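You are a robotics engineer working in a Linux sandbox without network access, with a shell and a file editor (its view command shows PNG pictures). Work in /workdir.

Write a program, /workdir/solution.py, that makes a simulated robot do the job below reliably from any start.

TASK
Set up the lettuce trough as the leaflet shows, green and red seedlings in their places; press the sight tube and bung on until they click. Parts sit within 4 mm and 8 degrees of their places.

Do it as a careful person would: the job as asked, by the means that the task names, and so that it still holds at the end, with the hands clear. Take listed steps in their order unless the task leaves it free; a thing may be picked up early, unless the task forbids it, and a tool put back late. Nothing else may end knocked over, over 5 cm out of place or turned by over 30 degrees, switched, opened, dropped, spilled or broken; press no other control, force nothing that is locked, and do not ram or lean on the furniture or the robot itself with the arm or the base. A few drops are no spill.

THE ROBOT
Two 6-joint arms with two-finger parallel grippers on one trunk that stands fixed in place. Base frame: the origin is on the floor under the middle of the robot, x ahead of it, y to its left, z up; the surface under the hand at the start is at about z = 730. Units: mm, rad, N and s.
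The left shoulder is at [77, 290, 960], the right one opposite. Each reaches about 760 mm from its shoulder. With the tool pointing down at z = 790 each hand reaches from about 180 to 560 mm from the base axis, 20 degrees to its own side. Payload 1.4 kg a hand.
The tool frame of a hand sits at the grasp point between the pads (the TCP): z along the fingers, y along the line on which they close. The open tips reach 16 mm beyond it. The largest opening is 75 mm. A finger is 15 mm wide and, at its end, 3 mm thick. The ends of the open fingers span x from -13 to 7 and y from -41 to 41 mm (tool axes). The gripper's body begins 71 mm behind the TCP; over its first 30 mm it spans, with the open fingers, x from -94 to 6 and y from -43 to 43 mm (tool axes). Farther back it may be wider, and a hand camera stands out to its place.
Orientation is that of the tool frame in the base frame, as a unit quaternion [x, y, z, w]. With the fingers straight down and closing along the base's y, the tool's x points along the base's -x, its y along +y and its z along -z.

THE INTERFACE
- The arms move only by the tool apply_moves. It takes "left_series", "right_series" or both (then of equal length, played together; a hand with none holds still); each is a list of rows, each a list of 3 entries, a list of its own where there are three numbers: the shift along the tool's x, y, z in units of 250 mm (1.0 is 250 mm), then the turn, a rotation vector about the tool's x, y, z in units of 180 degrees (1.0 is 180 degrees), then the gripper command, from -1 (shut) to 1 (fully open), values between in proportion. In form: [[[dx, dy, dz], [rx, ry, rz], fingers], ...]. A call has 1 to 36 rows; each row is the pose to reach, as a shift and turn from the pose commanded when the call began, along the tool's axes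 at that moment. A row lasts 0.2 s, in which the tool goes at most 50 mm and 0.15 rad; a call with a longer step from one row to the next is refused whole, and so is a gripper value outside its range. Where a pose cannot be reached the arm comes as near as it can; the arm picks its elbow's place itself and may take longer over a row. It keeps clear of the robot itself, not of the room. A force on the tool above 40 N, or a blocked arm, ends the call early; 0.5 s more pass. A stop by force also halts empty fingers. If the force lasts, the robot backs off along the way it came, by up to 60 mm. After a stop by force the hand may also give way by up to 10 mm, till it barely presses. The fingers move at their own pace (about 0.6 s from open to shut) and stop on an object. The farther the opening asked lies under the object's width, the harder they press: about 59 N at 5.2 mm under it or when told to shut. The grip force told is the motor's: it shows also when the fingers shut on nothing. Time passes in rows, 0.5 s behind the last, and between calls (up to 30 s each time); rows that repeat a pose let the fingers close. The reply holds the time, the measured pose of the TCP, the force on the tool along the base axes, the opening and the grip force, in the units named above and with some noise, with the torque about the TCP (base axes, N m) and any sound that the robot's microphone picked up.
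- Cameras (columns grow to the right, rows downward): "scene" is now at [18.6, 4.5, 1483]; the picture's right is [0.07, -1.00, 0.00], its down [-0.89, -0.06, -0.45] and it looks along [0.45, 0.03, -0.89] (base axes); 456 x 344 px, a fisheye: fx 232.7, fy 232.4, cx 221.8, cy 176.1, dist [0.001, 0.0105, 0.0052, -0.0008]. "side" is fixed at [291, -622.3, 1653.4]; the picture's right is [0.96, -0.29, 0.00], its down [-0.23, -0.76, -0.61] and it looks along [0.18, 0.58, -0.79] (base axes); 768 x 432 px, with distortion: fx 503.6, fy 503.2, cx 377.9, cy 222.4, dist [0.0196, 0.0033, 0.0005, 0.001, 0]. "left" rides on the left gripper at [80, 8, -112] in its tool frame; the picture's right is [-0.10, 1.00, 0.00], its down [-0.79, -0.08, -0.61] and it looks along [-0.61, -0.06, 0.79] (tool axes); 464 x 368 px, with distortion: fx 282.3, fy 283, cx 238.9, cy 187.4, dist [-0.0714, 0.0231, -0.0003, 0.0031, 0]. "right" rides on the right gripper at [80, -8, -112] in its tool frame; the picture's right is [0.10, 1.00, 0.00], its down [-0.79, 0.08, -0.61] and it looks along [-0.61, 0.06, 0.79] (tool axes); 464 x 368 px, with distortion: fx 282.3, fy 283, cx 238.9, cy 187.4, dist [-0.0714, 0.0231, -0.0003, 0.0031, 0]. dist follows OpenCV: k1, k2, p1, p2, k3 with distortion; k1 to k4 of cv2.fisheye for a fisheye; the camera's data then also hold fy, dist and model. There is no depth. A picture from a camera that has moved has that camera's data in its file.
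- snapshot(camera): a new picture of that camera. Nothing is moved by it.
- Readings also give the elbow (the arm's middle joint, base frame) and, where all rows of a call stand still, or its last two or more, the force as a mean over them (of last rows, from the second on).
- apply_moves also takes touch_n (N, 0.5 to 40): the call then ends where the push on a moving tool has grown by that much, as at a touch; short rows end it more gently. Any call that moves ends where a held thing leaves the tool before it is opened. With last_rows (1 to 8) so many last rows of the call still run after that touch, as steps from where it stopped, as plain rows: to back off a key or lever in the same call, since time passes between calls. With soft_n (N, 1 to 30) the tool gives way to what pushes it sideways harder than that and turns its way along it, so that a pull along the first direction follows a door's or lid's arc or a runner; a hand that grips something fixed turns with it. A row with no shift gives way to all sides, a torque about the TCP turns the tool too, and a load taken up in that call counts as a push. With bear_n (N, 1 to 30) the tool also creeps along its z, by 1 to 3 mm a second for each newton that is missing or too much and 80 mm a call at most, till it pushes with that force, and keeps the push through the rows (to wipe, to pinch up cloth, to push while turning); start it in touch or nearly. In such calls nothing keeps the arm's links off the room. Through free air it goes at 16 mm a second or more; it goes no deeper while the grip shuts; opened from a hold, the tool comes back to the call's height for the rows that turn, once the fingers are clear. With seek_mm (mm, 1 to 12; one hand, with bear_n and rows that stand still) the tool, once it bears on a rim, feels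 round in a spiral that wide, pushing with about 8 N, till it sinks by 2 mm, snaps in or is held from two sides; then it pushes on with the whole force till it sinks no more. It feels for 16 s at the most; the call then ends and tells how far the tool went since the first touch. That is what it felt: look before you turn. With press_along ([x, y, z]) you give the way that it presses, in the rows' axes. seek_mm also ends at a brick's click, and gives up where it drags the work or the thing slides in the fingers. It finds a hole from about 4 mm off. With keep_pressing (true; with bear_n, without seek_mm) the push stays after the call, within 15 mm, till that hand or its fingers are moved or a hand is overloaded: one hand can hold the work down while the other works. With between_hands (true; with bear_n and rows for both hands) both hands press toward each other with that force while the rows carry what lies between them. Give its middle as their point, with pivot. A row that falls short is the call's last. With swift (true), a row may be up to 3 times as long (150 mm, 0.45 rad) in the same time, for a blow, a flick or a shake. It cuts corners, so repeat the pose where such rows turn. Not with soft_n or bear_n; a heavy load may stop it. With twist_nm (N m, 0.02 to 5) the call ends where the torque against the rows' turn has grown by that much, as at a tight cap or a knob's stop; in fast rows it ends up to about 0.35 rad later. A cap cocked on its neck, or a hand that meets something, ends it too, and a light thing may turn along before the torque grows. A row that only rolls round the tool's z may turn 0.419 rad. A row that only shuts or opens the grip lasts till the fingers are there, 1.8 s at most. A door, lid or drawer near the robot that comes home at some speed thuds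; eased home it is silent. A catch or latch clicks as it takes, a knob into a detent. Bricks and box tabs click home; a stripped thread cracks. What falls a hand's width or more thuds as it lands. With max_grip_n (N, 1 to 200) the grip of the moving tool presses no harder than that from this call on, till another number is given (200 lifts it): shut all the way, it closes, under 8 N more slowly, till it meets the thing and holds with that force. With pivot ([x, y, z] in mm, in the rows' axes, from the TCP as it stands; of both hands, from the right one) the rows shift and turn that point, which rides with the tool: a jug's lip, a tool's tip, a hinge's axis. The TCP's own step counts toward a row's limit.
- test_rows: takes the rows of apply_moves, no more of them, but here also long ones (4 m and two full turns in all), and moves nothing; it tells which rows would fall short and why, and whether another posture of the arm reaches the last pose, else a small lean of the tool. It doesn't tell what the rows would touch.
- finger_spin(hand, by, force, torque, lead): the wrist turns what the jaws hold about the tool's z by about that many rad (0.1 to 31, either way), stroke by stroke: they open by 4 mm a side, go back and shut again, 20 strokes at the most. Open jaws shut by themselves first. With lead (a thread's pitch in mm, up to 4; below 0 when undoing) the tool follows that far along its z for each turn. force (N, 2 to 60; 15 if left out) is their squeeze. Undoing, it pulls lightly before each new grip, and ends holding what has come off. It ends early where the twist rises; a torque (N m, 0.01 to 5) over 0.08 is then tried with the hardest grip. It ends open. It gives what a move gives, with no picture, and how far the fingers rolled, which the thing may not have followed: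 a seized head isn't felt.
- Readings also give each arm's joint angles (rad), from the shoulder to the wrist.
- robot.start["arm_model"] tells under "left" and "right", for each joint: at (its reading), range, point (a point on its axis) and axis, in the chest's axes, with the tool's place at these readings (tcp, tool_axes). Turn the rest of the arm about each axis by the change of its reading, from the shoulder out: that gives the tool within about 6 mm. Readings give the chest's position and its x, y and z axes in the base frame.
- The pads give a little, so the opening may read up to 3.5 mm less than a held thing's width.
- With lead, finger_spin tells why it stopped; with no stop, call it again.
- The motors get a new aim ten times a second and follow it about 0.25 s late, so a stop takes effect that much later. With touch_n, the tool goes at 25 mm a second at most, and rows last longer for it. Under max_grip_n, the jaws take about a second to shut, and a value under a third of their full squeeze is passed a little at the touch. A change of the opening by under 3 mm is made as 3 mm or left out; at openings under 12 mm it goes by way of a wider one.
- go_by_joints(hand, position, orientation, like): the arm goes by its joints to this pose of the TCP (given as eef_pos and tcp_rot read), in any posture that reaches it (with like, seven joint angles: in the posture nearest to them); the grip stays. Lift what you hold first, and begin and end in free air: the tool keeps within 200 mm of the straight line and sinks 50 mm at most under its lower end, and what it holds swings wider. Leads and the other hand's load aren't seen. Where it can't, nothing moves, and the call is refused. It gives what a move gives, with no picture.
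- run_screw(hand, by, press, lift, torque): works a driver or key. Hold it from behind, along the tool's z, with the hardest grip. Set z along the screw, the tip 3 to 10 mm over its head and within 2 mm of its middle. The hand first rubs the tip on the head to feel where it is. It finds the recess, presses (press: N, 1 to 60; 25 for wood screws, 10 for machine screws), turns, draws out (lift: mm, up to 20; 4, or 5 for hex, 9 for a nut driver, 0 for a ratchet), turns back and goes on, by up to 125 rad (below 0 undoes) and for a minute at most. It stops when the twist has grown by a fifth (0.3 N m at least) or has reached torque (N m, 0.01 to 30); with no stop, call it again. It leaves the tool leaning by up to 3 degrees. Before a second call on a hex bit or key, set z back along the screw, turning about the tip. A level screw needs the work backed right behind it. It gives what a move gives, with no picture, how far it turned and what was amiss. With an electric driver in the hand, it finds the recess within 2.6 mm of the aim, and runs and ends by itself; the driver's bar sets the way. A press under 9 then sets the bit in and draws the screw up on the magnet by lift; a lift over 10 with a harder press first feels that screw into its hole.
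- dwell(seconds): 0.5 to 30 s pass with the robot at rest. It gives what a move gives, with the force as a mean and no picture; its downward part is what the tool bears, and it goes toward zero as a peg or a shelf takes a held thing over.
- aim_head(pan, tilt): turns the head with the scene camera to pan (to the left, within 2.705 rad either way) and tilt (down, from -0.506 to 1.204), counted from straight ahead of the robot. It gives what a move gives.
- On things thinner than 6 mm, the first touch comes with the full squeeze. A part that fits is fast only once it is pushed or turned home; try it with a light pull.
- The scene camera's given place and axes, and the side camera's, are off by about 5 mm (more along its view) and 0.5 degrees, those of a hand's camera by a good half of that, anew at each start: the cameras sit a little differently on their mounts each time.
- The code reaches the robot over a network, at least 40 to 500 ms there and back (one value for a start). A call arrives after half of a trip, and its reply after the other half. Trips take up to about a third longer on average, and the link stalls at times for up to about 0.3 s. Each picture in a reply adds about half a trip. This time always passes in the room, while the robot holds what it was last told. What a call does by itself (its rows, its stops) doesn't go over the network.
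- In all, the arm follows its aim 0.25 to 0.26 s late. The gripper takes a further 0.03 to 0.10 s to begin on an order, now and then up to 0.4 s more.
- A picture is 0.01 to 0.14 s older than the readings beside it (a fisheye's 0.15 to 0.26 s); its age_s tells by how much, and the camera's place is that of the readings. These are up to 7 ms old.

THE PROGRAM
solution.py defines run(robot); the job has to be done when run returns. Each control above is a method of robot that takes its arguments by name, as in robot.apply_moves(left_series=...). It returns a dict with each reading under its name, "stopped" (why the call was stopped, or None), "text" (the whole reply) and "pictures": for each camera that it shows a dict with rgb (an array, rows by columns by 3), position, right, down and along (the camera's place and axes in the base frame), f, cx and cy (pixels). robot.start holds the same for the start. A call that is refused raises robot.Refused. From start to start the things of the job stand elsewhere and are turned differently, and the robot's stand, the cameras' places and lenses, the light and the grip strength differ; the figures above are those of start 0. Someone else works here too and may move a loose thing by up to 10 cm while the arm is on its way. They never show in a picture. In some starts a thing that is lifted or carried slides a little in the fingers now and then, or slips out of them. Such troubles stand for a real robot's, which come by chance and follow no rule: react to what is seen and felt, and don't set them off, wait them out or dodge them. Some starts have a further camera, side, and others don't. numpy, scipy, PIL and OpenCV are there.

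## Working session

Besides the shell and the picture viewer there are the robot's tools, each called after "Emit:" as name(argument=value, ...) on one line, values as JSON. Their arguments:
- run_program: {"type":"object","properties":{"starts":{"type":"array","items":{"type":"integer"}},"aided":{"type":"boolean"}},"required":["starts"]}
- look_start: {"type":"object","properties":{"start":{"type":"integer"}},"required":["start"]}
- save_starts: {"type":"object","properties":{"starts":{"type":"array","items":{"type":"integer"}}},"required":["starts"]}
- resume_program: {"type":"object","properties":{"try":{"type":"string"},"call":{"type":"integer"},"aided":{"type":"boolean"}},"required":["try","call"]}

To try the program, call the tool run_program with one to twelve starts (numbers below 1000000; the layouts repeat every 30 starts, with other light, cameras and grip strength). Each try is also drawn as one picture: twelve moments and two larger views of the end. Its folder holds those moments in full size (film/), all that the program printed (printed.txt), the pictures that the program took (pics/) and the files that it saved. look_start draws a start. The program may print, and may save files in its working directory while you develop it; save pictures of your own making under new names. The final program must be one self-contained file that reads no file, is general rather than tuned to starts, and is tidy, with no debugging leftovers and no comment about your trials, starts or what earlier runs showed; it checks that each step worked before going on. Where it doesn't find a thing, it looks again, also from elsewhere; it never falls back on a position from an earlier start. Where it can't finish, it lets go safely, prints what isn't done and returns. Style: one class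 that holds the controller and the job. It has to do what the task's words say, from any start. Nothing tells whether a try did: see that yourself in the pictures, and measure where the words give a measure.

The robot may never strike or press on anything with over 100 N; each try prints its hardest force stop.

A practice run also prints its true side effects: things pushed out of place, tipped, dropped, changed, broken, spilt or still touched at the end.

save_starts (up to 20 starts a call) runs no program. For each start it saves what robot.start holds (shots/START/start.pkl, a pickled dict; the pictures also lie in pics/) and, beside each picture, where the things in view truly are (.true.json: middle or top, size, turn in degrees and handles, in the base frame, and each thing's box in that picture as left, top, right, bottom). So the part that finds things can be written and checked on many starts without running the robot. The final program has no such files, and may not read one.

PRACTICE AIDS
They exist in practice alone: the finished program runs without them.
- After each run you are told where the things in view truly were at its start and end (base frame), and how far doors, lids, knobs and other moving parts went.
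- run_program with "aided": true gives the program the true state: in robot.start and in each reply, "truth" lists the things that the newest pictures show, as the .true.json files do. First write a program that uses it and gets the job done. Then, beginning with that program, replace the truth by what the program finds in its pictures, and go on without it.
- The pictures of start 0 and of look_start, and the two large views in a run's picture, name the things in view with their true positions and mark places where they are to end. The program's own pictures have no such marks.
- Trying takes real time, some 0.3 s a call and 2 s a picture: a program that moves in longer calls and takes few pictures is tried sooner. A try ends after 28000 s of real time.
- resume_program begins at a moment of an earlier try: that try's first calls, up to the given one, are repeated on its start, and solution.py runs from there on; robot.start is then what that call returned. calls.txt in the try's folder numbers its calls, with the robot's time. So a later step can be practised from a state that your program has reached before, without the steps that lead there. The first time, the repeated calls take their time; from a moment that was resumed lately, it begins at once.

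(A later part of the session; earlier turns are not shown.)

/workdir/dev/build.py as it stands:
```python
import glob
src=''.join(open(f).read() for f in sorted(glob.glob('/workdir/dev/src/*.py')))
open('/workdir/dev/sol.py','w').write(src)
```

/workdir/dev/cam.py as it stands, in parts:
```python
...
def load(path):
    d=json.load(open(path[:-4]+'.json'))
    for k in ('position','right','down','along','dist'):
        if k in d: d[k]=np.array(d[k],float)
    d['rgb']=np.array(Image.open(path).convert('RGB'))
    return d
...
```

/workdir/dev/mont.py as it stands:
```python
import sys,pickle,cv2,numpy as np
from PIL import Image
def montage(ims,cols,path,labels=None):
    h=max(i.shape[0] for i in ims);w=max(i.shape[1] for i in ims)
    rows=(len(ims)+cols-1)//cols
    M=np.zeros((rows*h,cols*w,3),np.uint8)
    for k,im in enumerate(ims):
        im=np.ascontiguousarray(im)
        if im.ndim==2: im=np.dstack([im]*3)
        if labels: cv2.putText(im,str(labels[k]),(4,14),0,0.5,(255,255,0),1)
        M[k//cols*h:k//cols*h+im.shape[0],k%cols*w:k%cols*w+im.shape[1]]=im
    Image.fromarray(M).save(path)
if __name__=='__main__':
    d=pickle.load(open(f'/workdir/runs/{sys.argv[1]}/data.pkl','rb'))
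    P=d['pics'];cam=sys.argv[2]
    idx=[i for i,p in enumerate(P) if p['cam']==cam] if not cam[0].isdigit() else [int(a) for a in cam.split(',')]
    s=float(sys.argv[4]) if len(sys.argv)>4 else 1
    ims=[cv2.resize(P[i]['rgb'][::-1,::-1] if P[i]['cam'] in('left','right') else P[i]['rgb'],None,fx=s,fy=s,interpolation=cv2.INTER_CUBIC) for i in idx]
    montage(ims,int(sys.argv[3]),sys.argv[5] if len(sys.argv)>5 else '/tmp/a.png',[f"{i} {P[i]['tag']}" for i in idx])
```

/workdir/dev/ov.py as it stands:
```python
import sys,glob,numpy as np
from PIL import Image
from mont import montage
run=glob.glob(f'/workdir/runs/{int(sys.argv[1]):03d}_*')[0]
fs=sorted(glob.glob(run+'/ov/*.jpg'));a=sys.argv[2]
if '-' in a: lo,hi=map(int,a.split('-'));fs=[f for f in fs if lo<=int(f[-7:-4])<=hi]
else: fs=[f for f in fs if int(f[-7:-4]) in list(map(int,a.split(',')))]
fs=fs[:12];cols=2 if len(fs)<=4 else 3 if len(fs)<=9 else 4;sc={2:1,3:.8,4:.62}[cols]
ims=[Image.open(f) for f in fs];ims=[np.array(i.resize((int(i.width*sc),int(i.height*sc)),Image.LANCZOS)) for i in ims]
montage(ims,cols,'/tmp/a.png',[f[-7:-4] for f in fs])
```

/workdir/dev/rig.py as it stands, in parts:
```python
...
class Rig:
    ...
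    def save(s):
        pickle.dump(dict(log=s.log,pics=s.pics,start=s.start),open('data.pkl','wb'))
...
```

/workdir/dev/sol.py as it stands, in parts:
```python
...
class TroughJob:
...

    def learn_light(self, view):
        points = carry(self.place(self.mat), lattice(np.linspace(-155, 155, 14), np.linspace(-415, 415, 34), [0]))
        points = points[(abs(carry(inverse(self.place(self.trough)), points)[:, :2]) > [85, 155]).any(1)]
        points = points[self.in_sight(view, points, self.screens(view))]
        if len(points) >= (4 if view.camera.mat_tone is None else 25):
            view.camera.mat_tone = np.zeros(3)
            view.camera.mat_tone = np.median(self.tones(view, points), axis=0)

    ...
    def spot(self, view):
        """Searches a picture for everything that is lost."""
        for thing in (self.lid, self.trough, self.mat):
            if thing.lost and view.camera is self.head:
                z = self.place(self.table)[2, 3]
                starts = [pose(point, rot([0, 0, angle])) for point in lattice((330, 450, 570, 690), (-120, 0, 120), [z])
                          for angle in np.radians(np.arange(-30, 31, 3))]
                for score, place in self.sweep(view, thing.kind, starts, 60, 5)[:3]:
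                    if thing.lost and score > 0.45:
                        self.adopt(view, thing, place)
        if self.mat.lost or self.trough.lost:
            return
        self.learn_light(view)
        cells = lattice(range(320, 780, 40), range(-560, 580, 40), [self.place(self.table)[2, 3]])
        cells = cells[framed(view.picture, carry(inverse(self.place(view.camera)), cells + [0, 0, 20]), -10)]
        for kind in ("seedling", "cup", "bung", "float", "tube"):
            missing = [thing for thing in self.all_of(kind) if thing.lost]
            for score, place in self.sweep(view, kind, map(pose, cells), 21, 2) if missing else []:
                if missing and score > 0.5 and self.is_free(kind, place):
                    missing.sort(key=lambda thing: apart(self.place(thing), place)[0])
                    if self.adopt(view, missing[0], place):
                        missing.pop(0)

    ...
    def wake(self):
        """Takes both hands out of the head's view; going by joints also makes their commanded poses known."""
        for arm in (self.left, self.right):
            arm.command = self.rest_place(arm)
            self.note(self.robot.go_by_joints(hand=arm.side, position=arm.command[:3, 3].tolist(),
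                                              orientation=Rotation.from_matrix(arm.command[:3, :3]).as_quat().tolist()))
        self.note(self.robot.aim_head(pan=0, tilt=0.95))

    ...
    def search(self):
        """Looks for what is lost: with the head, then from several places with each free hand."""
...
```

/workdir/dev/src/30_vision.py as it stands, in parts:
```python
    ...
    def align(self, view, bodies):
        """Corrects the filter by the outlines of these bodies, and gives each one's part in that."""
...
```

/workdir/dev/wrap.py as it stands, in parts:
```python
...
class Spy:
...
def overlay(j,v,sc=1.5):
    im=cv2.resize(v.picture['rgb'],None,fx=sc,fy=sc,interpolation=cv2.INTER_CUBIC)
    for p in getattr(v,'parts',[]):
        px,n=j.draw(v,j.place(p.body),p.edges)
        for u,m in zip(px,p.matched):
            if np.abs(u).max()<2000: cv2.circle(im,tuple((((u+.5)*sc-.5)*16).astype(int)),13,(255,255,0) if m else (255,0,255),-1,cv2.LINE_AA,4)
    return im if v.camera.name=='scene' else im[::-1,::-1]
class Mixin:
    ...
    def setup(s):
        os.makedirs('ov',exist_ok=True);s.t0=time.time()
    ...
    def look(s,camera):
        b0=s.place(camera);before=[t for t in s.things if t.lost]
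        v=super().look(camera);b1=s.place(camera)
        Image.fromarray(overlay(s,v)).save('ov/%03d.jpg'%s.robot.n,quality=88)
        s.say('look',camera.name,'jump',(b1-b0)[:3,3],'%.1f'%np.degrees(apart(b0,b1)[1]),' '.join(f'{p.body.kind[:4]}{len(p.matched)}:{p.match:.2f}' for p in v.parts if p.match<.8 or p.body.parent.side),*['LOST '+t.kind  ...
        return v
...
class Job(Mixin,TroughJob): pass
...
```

Emit:
run_program(starts=[8], aided=true)

```text
start 8: the program ran to its end; ended at 13 s after 8 calls; force stops 0; side effects: none; picture: runs/009_start8/film.png
truly, at the start (base frame, mm): lettuce trough middle [488.0, 30.0, 773.0], turned -90.0 degrees; level float middle [645.0, -205.0, 783.0], turned -90.0 degrees; trough lid middle [662.0, 30.0, 755.0], turned -90.0 degrees; net cup middle [465.0, 265.0, 761.0], turned -90.0 degrees; green lettuce seedling middle [465.0, -280.0, 777.0], turned -90.0 degrees; net cup middle [465.0, 340.0, 761.0], turned -90.0 degrees; red lettuce seedling middle [465.0, -205.0, 777.0], turned -40.0 degrees; net cup middle [465.0, 415.0, 761.0], turned -90.0 degrees; green lettuce seedling middle [545.0, -280.0, 777.0], turned 10.0 degrees; net cup middle [545.0, 265.0, 761.0], turned -90.0 degrees; red lettuce seedling middle [465.0, -355.0, 777.0], turned 60.0 degrees; net cup middle [545.0, 340.0, 761.0], turned -90.0 degrees; green lettuce seedling middle [545.0, -355.0, 777.0], turned 110.0 degrees; net cup middle [545.0, 415.0, 761.0], turned -90.0 degrees; red lettuce seedling middle [545.0, -205.0, 777.0], turned 160.0 degrees; sight tube middle [645.0, -280.0, 762.0], turned -90.0 degrees
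truly, at the end (base frame, mm): lettuce trough middle [488.0, 30.0, 773.0], turned -90.0 degrees; level float middle [645.0, -205.0, 783.0], turned -90.0 degrees; trough lid middle [662.0, 30.0, 755.0], turned -90.0 degrees; net cup middle [465.0, 265.0, 761.0], turned -90.0 degrees; green lettuce seedling middle [465.0, -280.0, 777.0], turned -90.0 degrees; net cup middle [465.0, 340.0, 761.0], turned -90.0 degrees; red lettuce seedling middle [465.0, -205.0, 777.0], turned -40.0 degrees; net cup middle [465.0, 415.0, 761.0], turned -90.0 degrees; green lettuce seedling middle [545.0, -280.0, 777.0], turned 10.0 degrees; net cup middle [545.0, 265.0, 761.0], turned -90.0 degrees; red lettuce seedling middle [465.0, -355.0, 777.0], turned 60.0 degrees; net cup middle [545.0, 340.0, 761.0], turned -90.0 degrees; green lettuce seedling middle [545.0, -355.0, 777.0], turned 110.0 degrees; net cup middle [545.0, 415.0, 761.0], turned -90.0 degrees; red lettuce seedling middle [545.0, -205.0, 777.0], turned 160.0 degrees; sight tube middle [645.0, -280.0, 762.0], turned -90.0 degrees
#4 t4 look scene jump [  28.7    0.1 1493.4] 155.1  
#4 t4 adopt lid [680.  25. 730.] True
#4 t4 adopt mat [590.  25. 742.] True
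MARK found call 4
trough True [  0.    0.  733.5] 
mat False [587.6  26.2 733.5] 
float True [  0.    0.  733.5] 
lid False [677.   25.3 733.5] 
cup True [  0.    0.  733.5] 
cup True [  0.    0.  733.5] 
cup True [  0.    0.  733.5] 
cup True [  0.    0.  733.5] 
cup True [  0.    0.  733.5] 
cup True [  0.    0.  733.5] 
seedling True [  0.    0.  733.5] 
seedling True [  0.    0.  733.5] 
seedling True [  0.    0.  733.5] 
seedling True [  0.    0.  733.5] 
seedling True [  0.    0.  733.5] 
seedling True [  0.    0.  733.5] 
bung True [  0.    0.  733.5] 
tube True [  0.    0.  733.5] 
#4 t4 PLAN float [  0.    0.  733.5] yaw 101 tilt 20 room 68 real 7
#5 t11 travel right [ -0.1   0.5 853.7] off [-298.8 -101.    68.9] w 30.0
#6 t11 look right jump [ 0.3  0.4 -0.2] 1.2  
#7 t12 travel right [ -60.1 -171.4  911.1] off [  65.7 -229.9   13.6] w 30.0
#8 t12 look right jump [-4.7 -1.  -0.8] 0.4  
MARK float call 8
#8 t12 PLAN lid None
real 13 sim 12 calls 8
```

```bash
cd /workdir/dev; cat > replay.py <<'E'
import glob,pickle,sys
from wrap import *
class Replay:
    class Refused(Exception): pass
    def __init__(s,n):
        s.dir=glob.glob(f'/workdir/runs/{n:03d}_*')[0];d=pickle.load(open(s.dir+'/log.pkl','rb'));s.start=d['start'];s.log=d['log'];s.k=0
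    def __getattr__(s,name):
        def g(**kw):
            n,k,r=s.log[s.k];s.k+=1
            assert n==name,(n,name,s.k);return r
        return g
E
cat > /tmp/t.py <<'E'
import sys,os;sys.path.insert(0,'/workdir/dev');os.chdir('/tmp')
from replay import *
r=Replay(9);j=Job(Spy(r,[]));j.setup();j.wake();v=j.look(j.head)
o=j.sweep
def sw(*a):
    x=o(*a);print(a[1],[(round(float(s),2),p[:3,3]) for s,p in x[:3]]);return x
j.sweep=sw
j.spot(v);v.parts=j.align(v,[t for t in j.things if not t.lost]);Image.fromarray(overlay(j,v,2.5)).save('/tmp/a.png')
E
python3 /tmp/t.py
```

```text
#4 t4 look scene jump [  28.7    0.1 1493.4] 155.1  
lid [(0.74, array([680.,  25., 730.])), (0.73, array([680.,  25., 730.])), (0.64, array([680.,  25., 730.]))]
#4 t4 adopt lid [680.  25. 730.] True
trough [(0.38, array([505.,  25., 742.])), (0.37, array([500.,  25., 742.])), (0.35, array([510.,  25., 742.]))]
mat [(0.87, array([590.,  25., 742.])), (0.56, array([590.,  65., 742.])), (0.55, array([605.,  25., 742.]))]
#4 t4 adopt mat [590.  25. 742.] True
```

View /tmp/a.png

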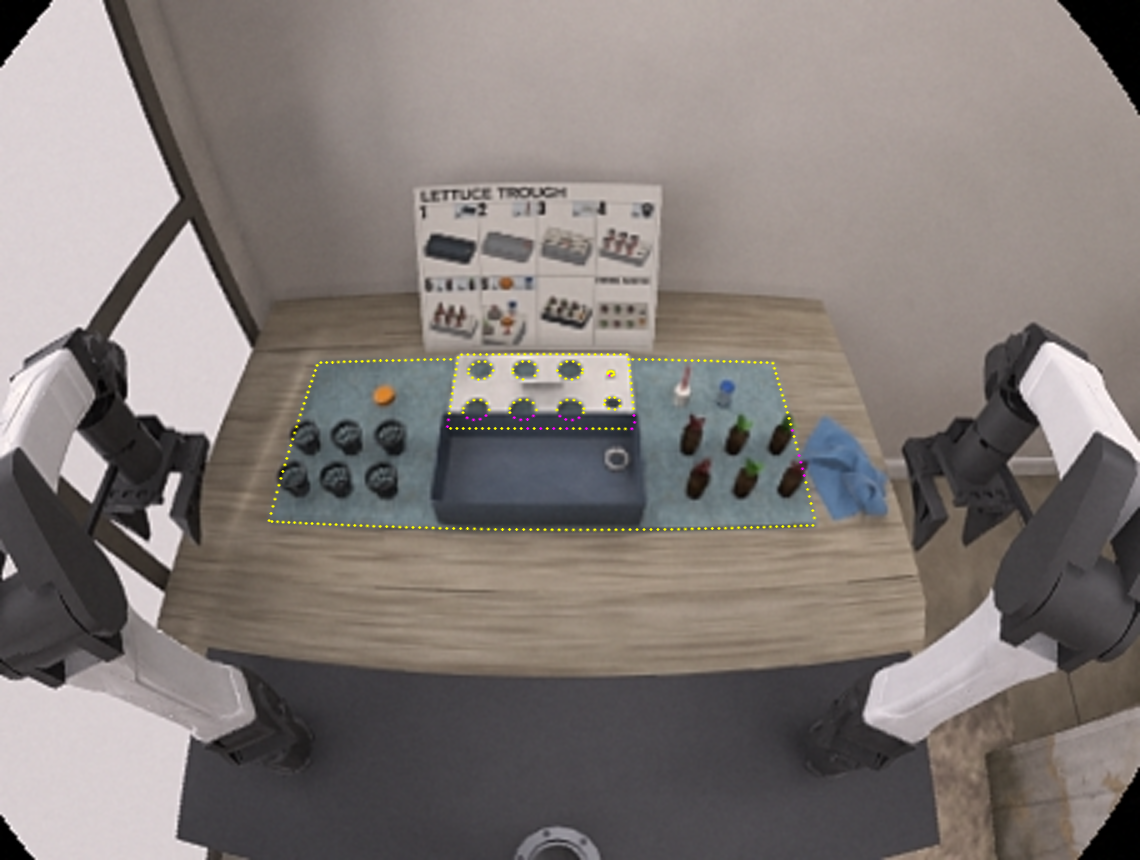

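```bash
cd /workdir/dev; cat > ed.py <<'E'
import glob
def sub(a,b,count=1):
    fs=[f for f in glob.glob('/workdir/dev/src/*.py') if a in open(f).read()]
    assert len(fs)==1,(len(fs),a[:80])
    s=open(fs[0]).read();assert count is None or s.count(a)==count,(s.count(a),a[:80])
    open(fs[0],'w').write(s.replace(a,b))
def method(name,text):
    """replace a whole method (or add after the marker)"""
    import re
    for f in glob.glob('/workdir/dev/src/*.py'):
        s=open(f).read();m=re.search(r'^    def %s\(.*?(?=^    def |^    # ----|^def |\Z)'%name,s,re.S|re.M)
        if m: open(f,'w').write(s[:m.start()]+(text.strip('\n')+'\n\n' if text else '')+s[m.end():]);return
    raise KeyError(name)
def build():
    src=''.join(open(f).read() for f in sorted(glob.glob('/workdir/dev/src/*.py')))
    open('/workdir/dev/sol.py','w').write(src);compile(src,'sol','exec')
E
python3 - <<'E'
from ed import *
sub('''    def learn_light(self, view):
''','''    def learn_light(self, view):
        if self.mat.lost or self.trough.lost:
            return
''')
sub('for thing in (self.lid, self.trough, self.mat):','for thing in (self.mat, self.trough, self.lid):')
build()
E
python3 /tmp/t.py
```

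```text
#4 t4 look scene jump [  28.7    0.1 1493.4] 155.1  
mat [(0.78, array([585.,  25., 730.])), (0.54, array([585.,  75., 730.])), (0.5, array([ 585., -130.,  730.]))]
#4 t4 adopt mat [585.  25. 730.] True
trough [(0.95, array([495.,  25., 732.])), (0.94, array([500.,  25., 732.])), (0.78, array([495.,  25., 732.]))]
#4 t4 adopt trough [495.  25. 732.] True
lid [(0.84, array([675. ,  25. , 731.9])), (0.81, array([675. ,  25. , 731.9])), (0.73, array([670. ,  25. , 731.9]))]
#4 t4 adopt lid [675.   25.  731.9] True
seedling [(0.98, array([ 477. , -365. ,  732.6])), (0.96, array([ 473. , -285. ,  732.6])), (0.96, array([ 481. , -213. ,  732.6]))]
#4 t4 adopt seedling [ 477.  -365.   732.6] True
#4 t4 adopt seedling [ 473.  -285.   732.6] True
#4 t4 adopt seedling [ 481.  -213.   732.6] True
#4 t4 adopt seedling [ 559.  -365.   732.6] True
#4 t4 adopt seedling [ 557.  -211.   732.6] True
#4 t4 adopt seedling [ 555.  -287.   732.6] True
cup [(0.89, array([479. , 419. , 732.6])), (0.89, array([479. , 417. , 732.6])), (0.88, array([559. , 419. , 732.6]))]
#4 t4 adopt cup [479.  419.  732.6] True
#4 t4 adopt cup [559.  419.  732.6] True
#4 t4 adopt cup [559.  269.  732.6] True
#4 t4 adopt cup [481.  341.  732.6] True
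#4 t4 adopt cup [561.  339.  732.6] True
#4 t4 adopt cup [481.  267.  732.6] True
bung [(0.92, array([657. , 297. , 732.6])), (0.92, array([659. , 297. , 732.6])), (0.91, array([657. , 299. , 732.6]))]
#4 t4 adopt bung [657.  297.  732.6] True
float [(0.52, array([ 657. , -207. ,  732.6])), (0.51, array([ 659. , -207. ,  732.6])), (0.32, array([ 417. , -541. ,  732.6]))]
#4 t4 adopt float [ 657.  -207.   732.6] True
tube [(0.55, array([ 649. , -283. ,  732.6])), (0.45, array([ 423. , -439. ,  732.6])), (0.4, array([ 421. , -441. ,  732.6]))]
#4 t4 adopt tube [ 649.  -283.   732.6] False
```

Emit:
run_program(starts=[8], aided=true)

```text
start 8: the program ran to its end; ended at 71 s after 34 calls; force stops 0; side effects: none; picture: runs/010_start8/film.png
truly, at the start (base frame, mm): lettuce trough middle [488.0, 30.0, 773.0], turned -90.0 degrees; level float middle [645.0, -205.0, 783.0], turned -90.0 degrees; trough lid middle [662.0, 30.0, 755.0], turned -90.0 degrees; net cup middle [465.0, 265.0, 761.0], turned -90.0 degrees; green lettuce seedling middle [465.0, -280.0, 777.0], turned -90.0 degrees; net cup middle [465.0, 340.0, 761.0], turned -90.0 degrees; red lettuce seedling middle [465.0, -205.0, 777.0], turned -40.0 degrees; net cup middle [465.0, 415.0, 761.0], turned -90.0 degrees; green lettuce seedling middle [545.0, -280.0, 777.0], turned 10.0 degrees; net cup middle [545.0, 265.0, 761.0], turned -90.0 degrees; red lettuce seedling middle [465.0, -355.0, 777.0], turned 60.0 degrees; net cup middle [545.0, 340.0, 761.0], turned -90.0 degrees; green lettuce seedling middle [545.0, -355.0, 777.0], turned 110.0 degrees; net cup middle [545.0, 415.0, 761.0], turned -90.0 degrees; red lettuce seedling middle [545.0, -205.0, 777.0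], turned 160.0 degrees; sight tube middle [645.0, -280.0, 762.0], turned -90.0 degrees
truly, at the end (base frame, mm): lettuce trough middle [488.0, 30.0, 773.0], turned -90.0 degrees; level float middle [519.0, -88.0, 787.0], turned -75.0 degrees; trough lid middle [662.0, 30.0, 755.0], turned -90.0 degrees; net cup middle [465.0, 265.0, 761.0], turned -90.0 degrees; green lettuce seedling middle [465.0, -280.0, 777.0], turned -90.0 degrees; net cup middle [465.0, 340.0, 761.0], turned -90.0 degrees; red lettuce seedling middle [465.0, -205.0, 777.0], turned -40.0 degrees; net cup middle [465.0, 415.0, 761.0], turned -90.0 degrees; green lettuce seedling middle [545.0, -280.0, 777.0], turned 10.0 degrees; net cup middle [545.0, 265.0, 761.0], turned -90.0 degrees; red lettuce seedling middle [465.0, -355.0, 777.0], turned 60.0 degrees; net cup middle [545.0, 340.0, 761.0], turned -90.0 degrees; green lettuce seedling middle [545.0, -355.0, 777.0], turned 110.0 degrees; net cup middle [545.0, 415.0, 761.0], turned -90.0 degrees; red lettuce seedling middle [545.0, -205.0, 777.0], turned 160.0 degrees; sight tube middle [645.0, -280.0, 762.0], turned -90.0 degrees
 ang 0.1 lag [[-6, -19, -13, -18, -9, -11], [7, 21, 15, 13, 12, 10]]
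#14 t35 look right jump [0.  0.1 0.3] 0.3   | float true [ 157. -235.   44.] tilt 0 err [-2.3 -2.   1.1] lean 0.0
#15 t38 fingers (0, 40) w 4.9 f 32.3
#16 t40 slide right off [-1.4  0.3 -7.1] F [2.3, -0.4, -0.8] w 4.9
#17 t40 look right jump [ 0.4 -0.   0.3] 0.1 floa54:0.98  | float true [ 156. -235.   57.] tilt 1 err [-3.3 -1.8  1.7] lean 1.3
#18 t45 travel right [527.1 -91.2 855.1] off [-0.3 -0.3 -0.8] w 4.9
#19 t45 look right jump [ 1.3 -0.5 -2.1] 0.3 floa55:0.93 seed7:0.14  | float true [  32. -118.   80.] tilt 0 err [-0.9 -0.7 -0.1] lean 0.3
#19 t45 misfit float [ 1.  -0.9 16.4] lean 0.3 
#20 t48 settle right off [-0.3 -0.9  0. ] ang 0.2 lag [[-6, -19, -13, -20, -10, -11], [7, 22, 15, 13, 12, 11]]
#21 t48 look right jump [ 0.6 -0.4  0.3] 0.1 floa47:0.94  | float true [  32. -119.   64.] tilt 0 err [-1.2 -0.7 -0.4] lean 0.3
#21 t48 misfit float [ 0.9 -1.9  0.1] lean 0.3 
#22 t51 settle right off [ 0.7 -2.   0.7] ang 0.2 lag [[-6, -19, -13, -20, -11, -11], [9, 22, 16, 13, 12, 13]]
#23 t51 look right jump [0.4 0.4 0. ] 0.1 floa49:0.94  | float true [  33. -119.   65.] tilt 1 err [-1.1  0.1 -0.7] lean 0.3
#23 t51 misfit float [ 2.1 -1.   0.8] lean 0.3 
#24 t54 settle right off [-0.2  0.1 -0.6] ang 0.4 lag [[-6, -19, -13, -14, -14, -11], [8, 23, 11, 13, 12, 12]]
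#25 t54 look right jump [ 0.7 -0.1  0.2] 0.1 floa49:0.96  | float true [  31. -118.   63.] tilt 1 err [-0.3 -0.1  0.1] lean 0.4
#25 t54 misfit float [ 1.  -0.1 -0.4] lean 0.4 
#26 t56 slide right off [-0.2 -0.6  0.6] F [-0.7, -0.5, 0.7] w 4.9
#27 t56 look right jump [0.2 0.7 0.4] 0.1 floa40:0.90  | float true [  31. -118.   48.] tilt 0 err [-0.7 -0.3 -0.2] lean 0.3
#28 t58 fingers (18.9, 40) w 19.0 f 0.0
#29 t60 slide right off [-3.9  0.3 -6. ] F [-0.9, 0.9, -0.6] w 19.0
#30 t60 look right jump [ 0.6 -0.1  0. ] 0.2   | float true [  31. -118.   48.] tilt 0 err [-0.6 -0.1 -0.3] lean 0.1
#31 t64 travel right [ 438.8 -143.7  916.7] off [-0.   0.7 -0.2] w 35.7
#32 t64 look right jump [-0.6  0.5  1.5] 0.3 trou114:0.69 cup9:0.00 cup9:0.78 cup5:0.60 cup12:0.75  | float true [  31. -118.   48.] tilt 0 err [-0.7 -0.2 -0.4] lean 0.1
MARK float call 32
#32 t64 PLAN lid [672.7  26.7 739.4] yaw -0 tilt 50 room 12 real 67
#33 t70 travel left [665.1  26.8 802.6] off [-0.6  0.6  2.8] w 74.9
#34 t70 look left jump [ 0.6 -0.8  0.7] 0.1 fing66:0.98 fing63:0.97  | lid true [174.   0.  16.] tilt 0 err [-0.4 -0.7  0.5] lean 0.0
real 71 sim 70 calls 34
```

```bash
cd /workdir/dev; head -60 ../runs/010_start8/printed.txt | cut -c1-260; python3 ov.py 10 0-34
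```

```text
#4 t4 look scene jump [  28.7    0.  1493.4] 155.1  
#4 t4 adopt mat [585.  25. 730.] True
#4 t4 adopt trough [495.   25.  732.1] True
#4 t4 adopt lid [675.   25.  731.9] True
#4 t4 adopt seedling [ 477.  -365.   732.6] True
#4 t4 adopt seedling [ 475.  -211.   732.6] True
#4 t4 adopt seedling [ 473.  -285.   732.6] True
#4 t4 adopt seedling [ 559.  -365.   732.6] True
#4 t4 adopt seedling [ 555.  -211.   732.6] True
#4 t4 adopt seedling [ 555.  -287.   732.6] True
#4 t4 adopt cup [559.  269.  732.6] True
#4 t4 adopt cup [559.  419.  732.6] True
#4 t4 adopt cup [481.  341.  732.6] True
#4 t4 adopt cup [481.  267.  732.6] True
#4 t4 adopt cup [481.  417.  732.6] True
#4 t4 adopt cup [559.  341.  732.6] True
#4 t4 adopt bung [657.  297.  732.6] True
#4 t4 adopt float [ 655.  -209.   732.6] True
#4 t4 adopt tube [ 649.  -283.   732.6] False
#5 t17 travel left [413.  312.4 897.3] off [-3.5 -0.4 -2.1] w 74.9
#6 t17 look left jump [10.2 -6.9 -4.9] 3.0 trou53:0.75 fing66:0.85 fing63:0.89 
#7 t23 travel right [ 411.6 -271.7  901.9] off [-1.7 -0.2 -2.7] w 74.9
#8 t23 look right jump [12.5 -2.5 -3.2] 2.7 mat70:0.64 fing64:0.92 fing67:0.84 
#8 t23 adopt tube [ 657.  -283.   734.5] True
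MARK found call 8
trough False [499.4  27.8 734.5] 
mat False [583.6  27.4 734.5] 
float False [ 654.9 -209.3  735.6] 
lid False [673.2  27.2 734.5] 
cup False [558.4 263.7 734.6] 
cup False [559.3 413.8 734.7] 
cup False [478.8 339.2 734.9] 
cup False [478.  264.4 735.2] 
cup False [479.  413.8 735.4] 
cup False [558.5 338.4 735.4] 
seedling False [ 474.5 -359.2  734.5] {'red': np.float64(1.4271781217756008), 'green': np.float64(0.0002505999951967936)}
seedling False [ 475.  -208.5  734.6] {'red': np.float64(1.5493678917895073), 'green': np.float64(0.00015920840294577916)}
seedling False [ 474.8 -283.8  734.6] {'red': np.float64(0.016975929626837093), 'green': np.float64(1.4004807870181126)}
seedling False [ 555.8 -361.4  734.5] {'red': np.float64(0.0012487716217629873), 'green': np.float64(0.6651060314291859)}
seedling False [ 555.5 -208.8  734.6] {'red': np.float64(1.4899605551537929), 'green': np.float64(0.00018077360739061077)}
seedling False [ 554.9 -284.2  734.6] {'red': np.float64(0.008396866148807556), 'green': np.float64(1.2657572755701123)}
bung False [657.1 297.5 735.5] 
tube False [ 654.8 -284.9  734.5] 
#8 t23 PLAN float [ 654.9 -209.3  735.6] yaw 9 tilt 32 room 69 real 26
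#9 t29 travel right [ 652.1 -209.7  855.5] off [-0.  -1.3  2.6] w 30.0
#10 t29 look right jump [ 3.4  0.2 11.5] 0.4   | float true [ 157. -235.   44.] tilt 0 err [-1.8 -1.9  1.1] lean 0.0
#11 t32 settle right off [-0.3  0.1  3.7] ang 0.3 lag [[-6, -19, -13, -12, -9, -11], [6, 25, 9, 13, 10, 9]]
#12 t32 look right jump [ 1.5 -0.7  1.6] 0.2   | float true [ 157. -235.   44.] tilt 0 err [-2.2 -1.9  1.1] lean 0.0
#13 t35 settle right off [ 1.2 -0.2  1.1] ang 0.1 lag [[-6, -19, -13, -18, -9, -11], [7, 21, 15, 13, 12, 10]]
#14 t35 look right jump [0.  0.1 0.3] 0.3   | float true [ 157. -235.   44.] tilt 0 err [-2.3 -2.   1.1] lean 0.0
#15 t38 fingers (0, 40) w 4.9 f 32.3
#16 t40 slide right off [-1.4  0.3 -7.1] F [2.3, -0.4, -0.8] w 4.9
#17 t40 look right jump [ 0.4 -0.   0.3] 0.1 floa54:0.98  | float true [ 156. -235.   57.] tilt 1 err [-3.3 -1.8  1.7] lean 1.3
#18 t45 travel right [527.1 -91.2 855.1] off [-0.3 -0.3 -0.8] w 4.9
#19 t45 look right jump [ 1.3 -0.5 -2.1] 0.3 floa55:0.93 seed7:0.14  | float true [  32. -118.   80.] tilt 0 err [-0.9 -0.7 -0.1] lean 0.3
#19 t45 misfit float [ 1.  -0.9 16.4] lean 0.3 
#20 t48 settle right off [-0.3 -0.9  0. ] ang 0.2 lag [[-6, -19, -13, -20, -10, -11], [7, 22, 15, 13, 12, 11]]
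#21 t48 look right jump [ 0.6 -0.4  0.3] 0.1 floa47:0.94  | float true [  32. -119.   64.] tilt 0 err [-1.2 -0.7 -0.4] lean 0.3
#21 t48 misfit float [ 0.9 -1.9  0.1] lean 0.3 
#22 t51 settle right off [ 0.7 -2.   0.7] ang 0.2 lag [[-6, -19, -13, -20, -11, -11], [9, 22, 16, 13, 12, 13]]
```

View /tmp/a.png

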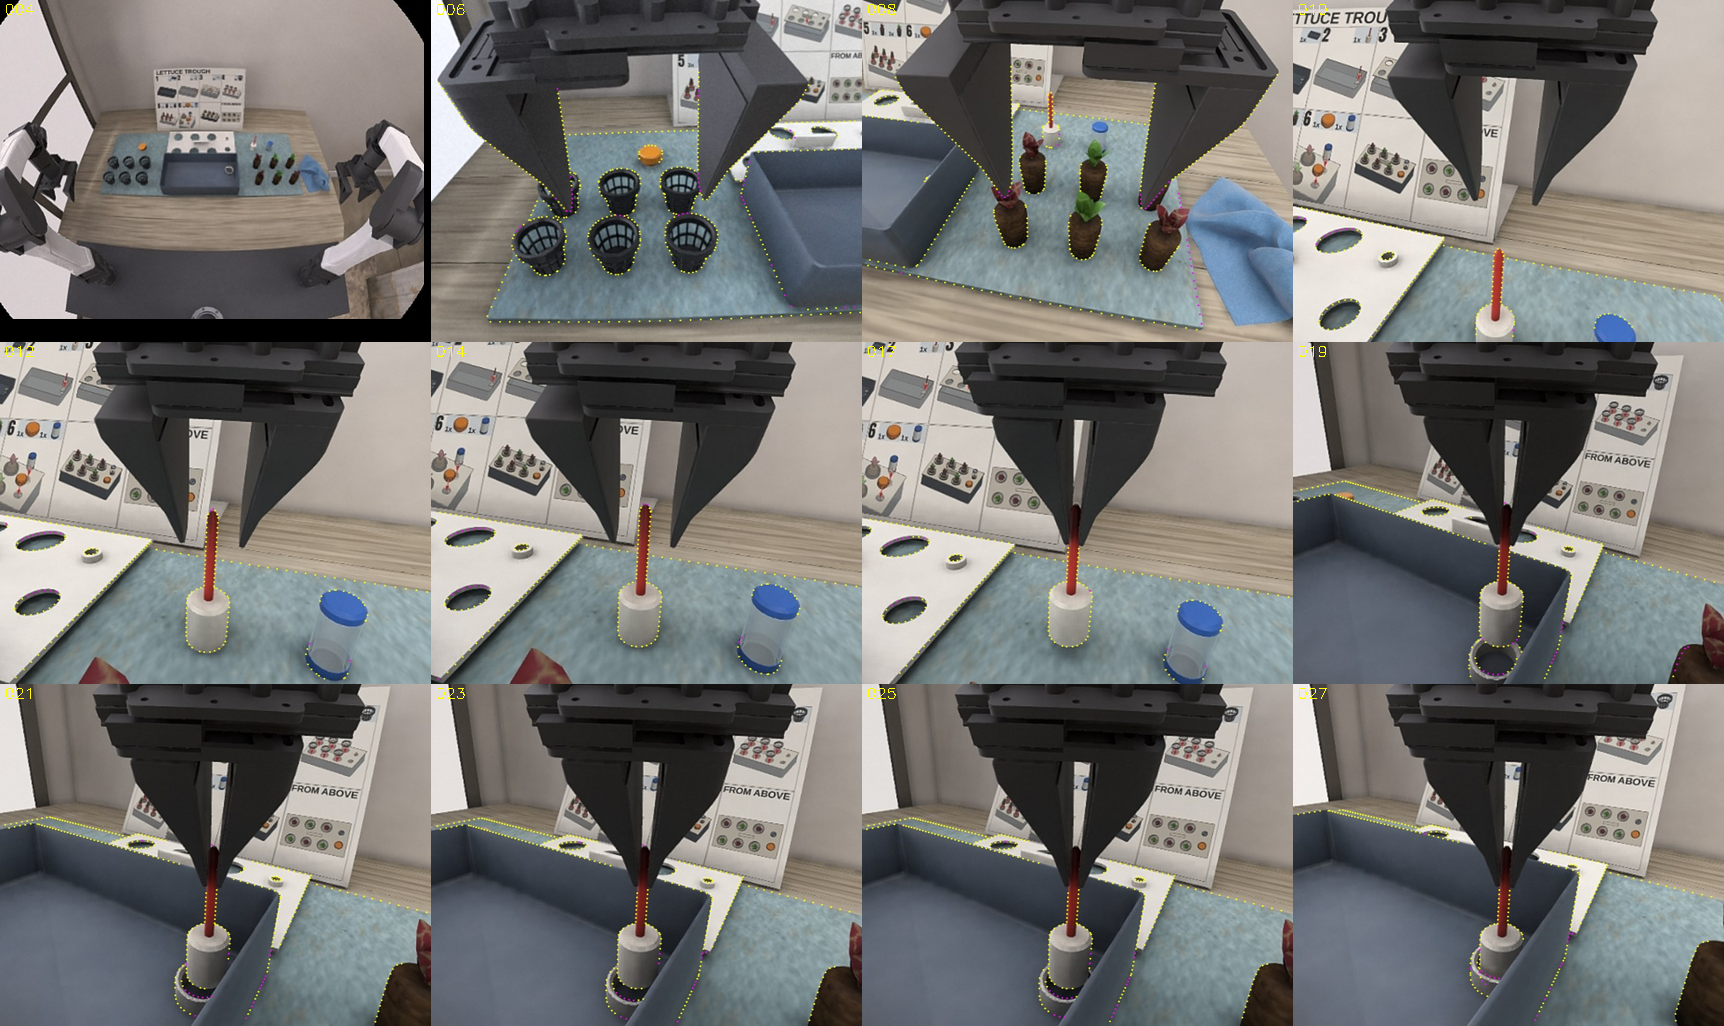

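```bash
cd /workdir/dev; python3 ov.py 10 30,32,34
```

```text
(no output)
```

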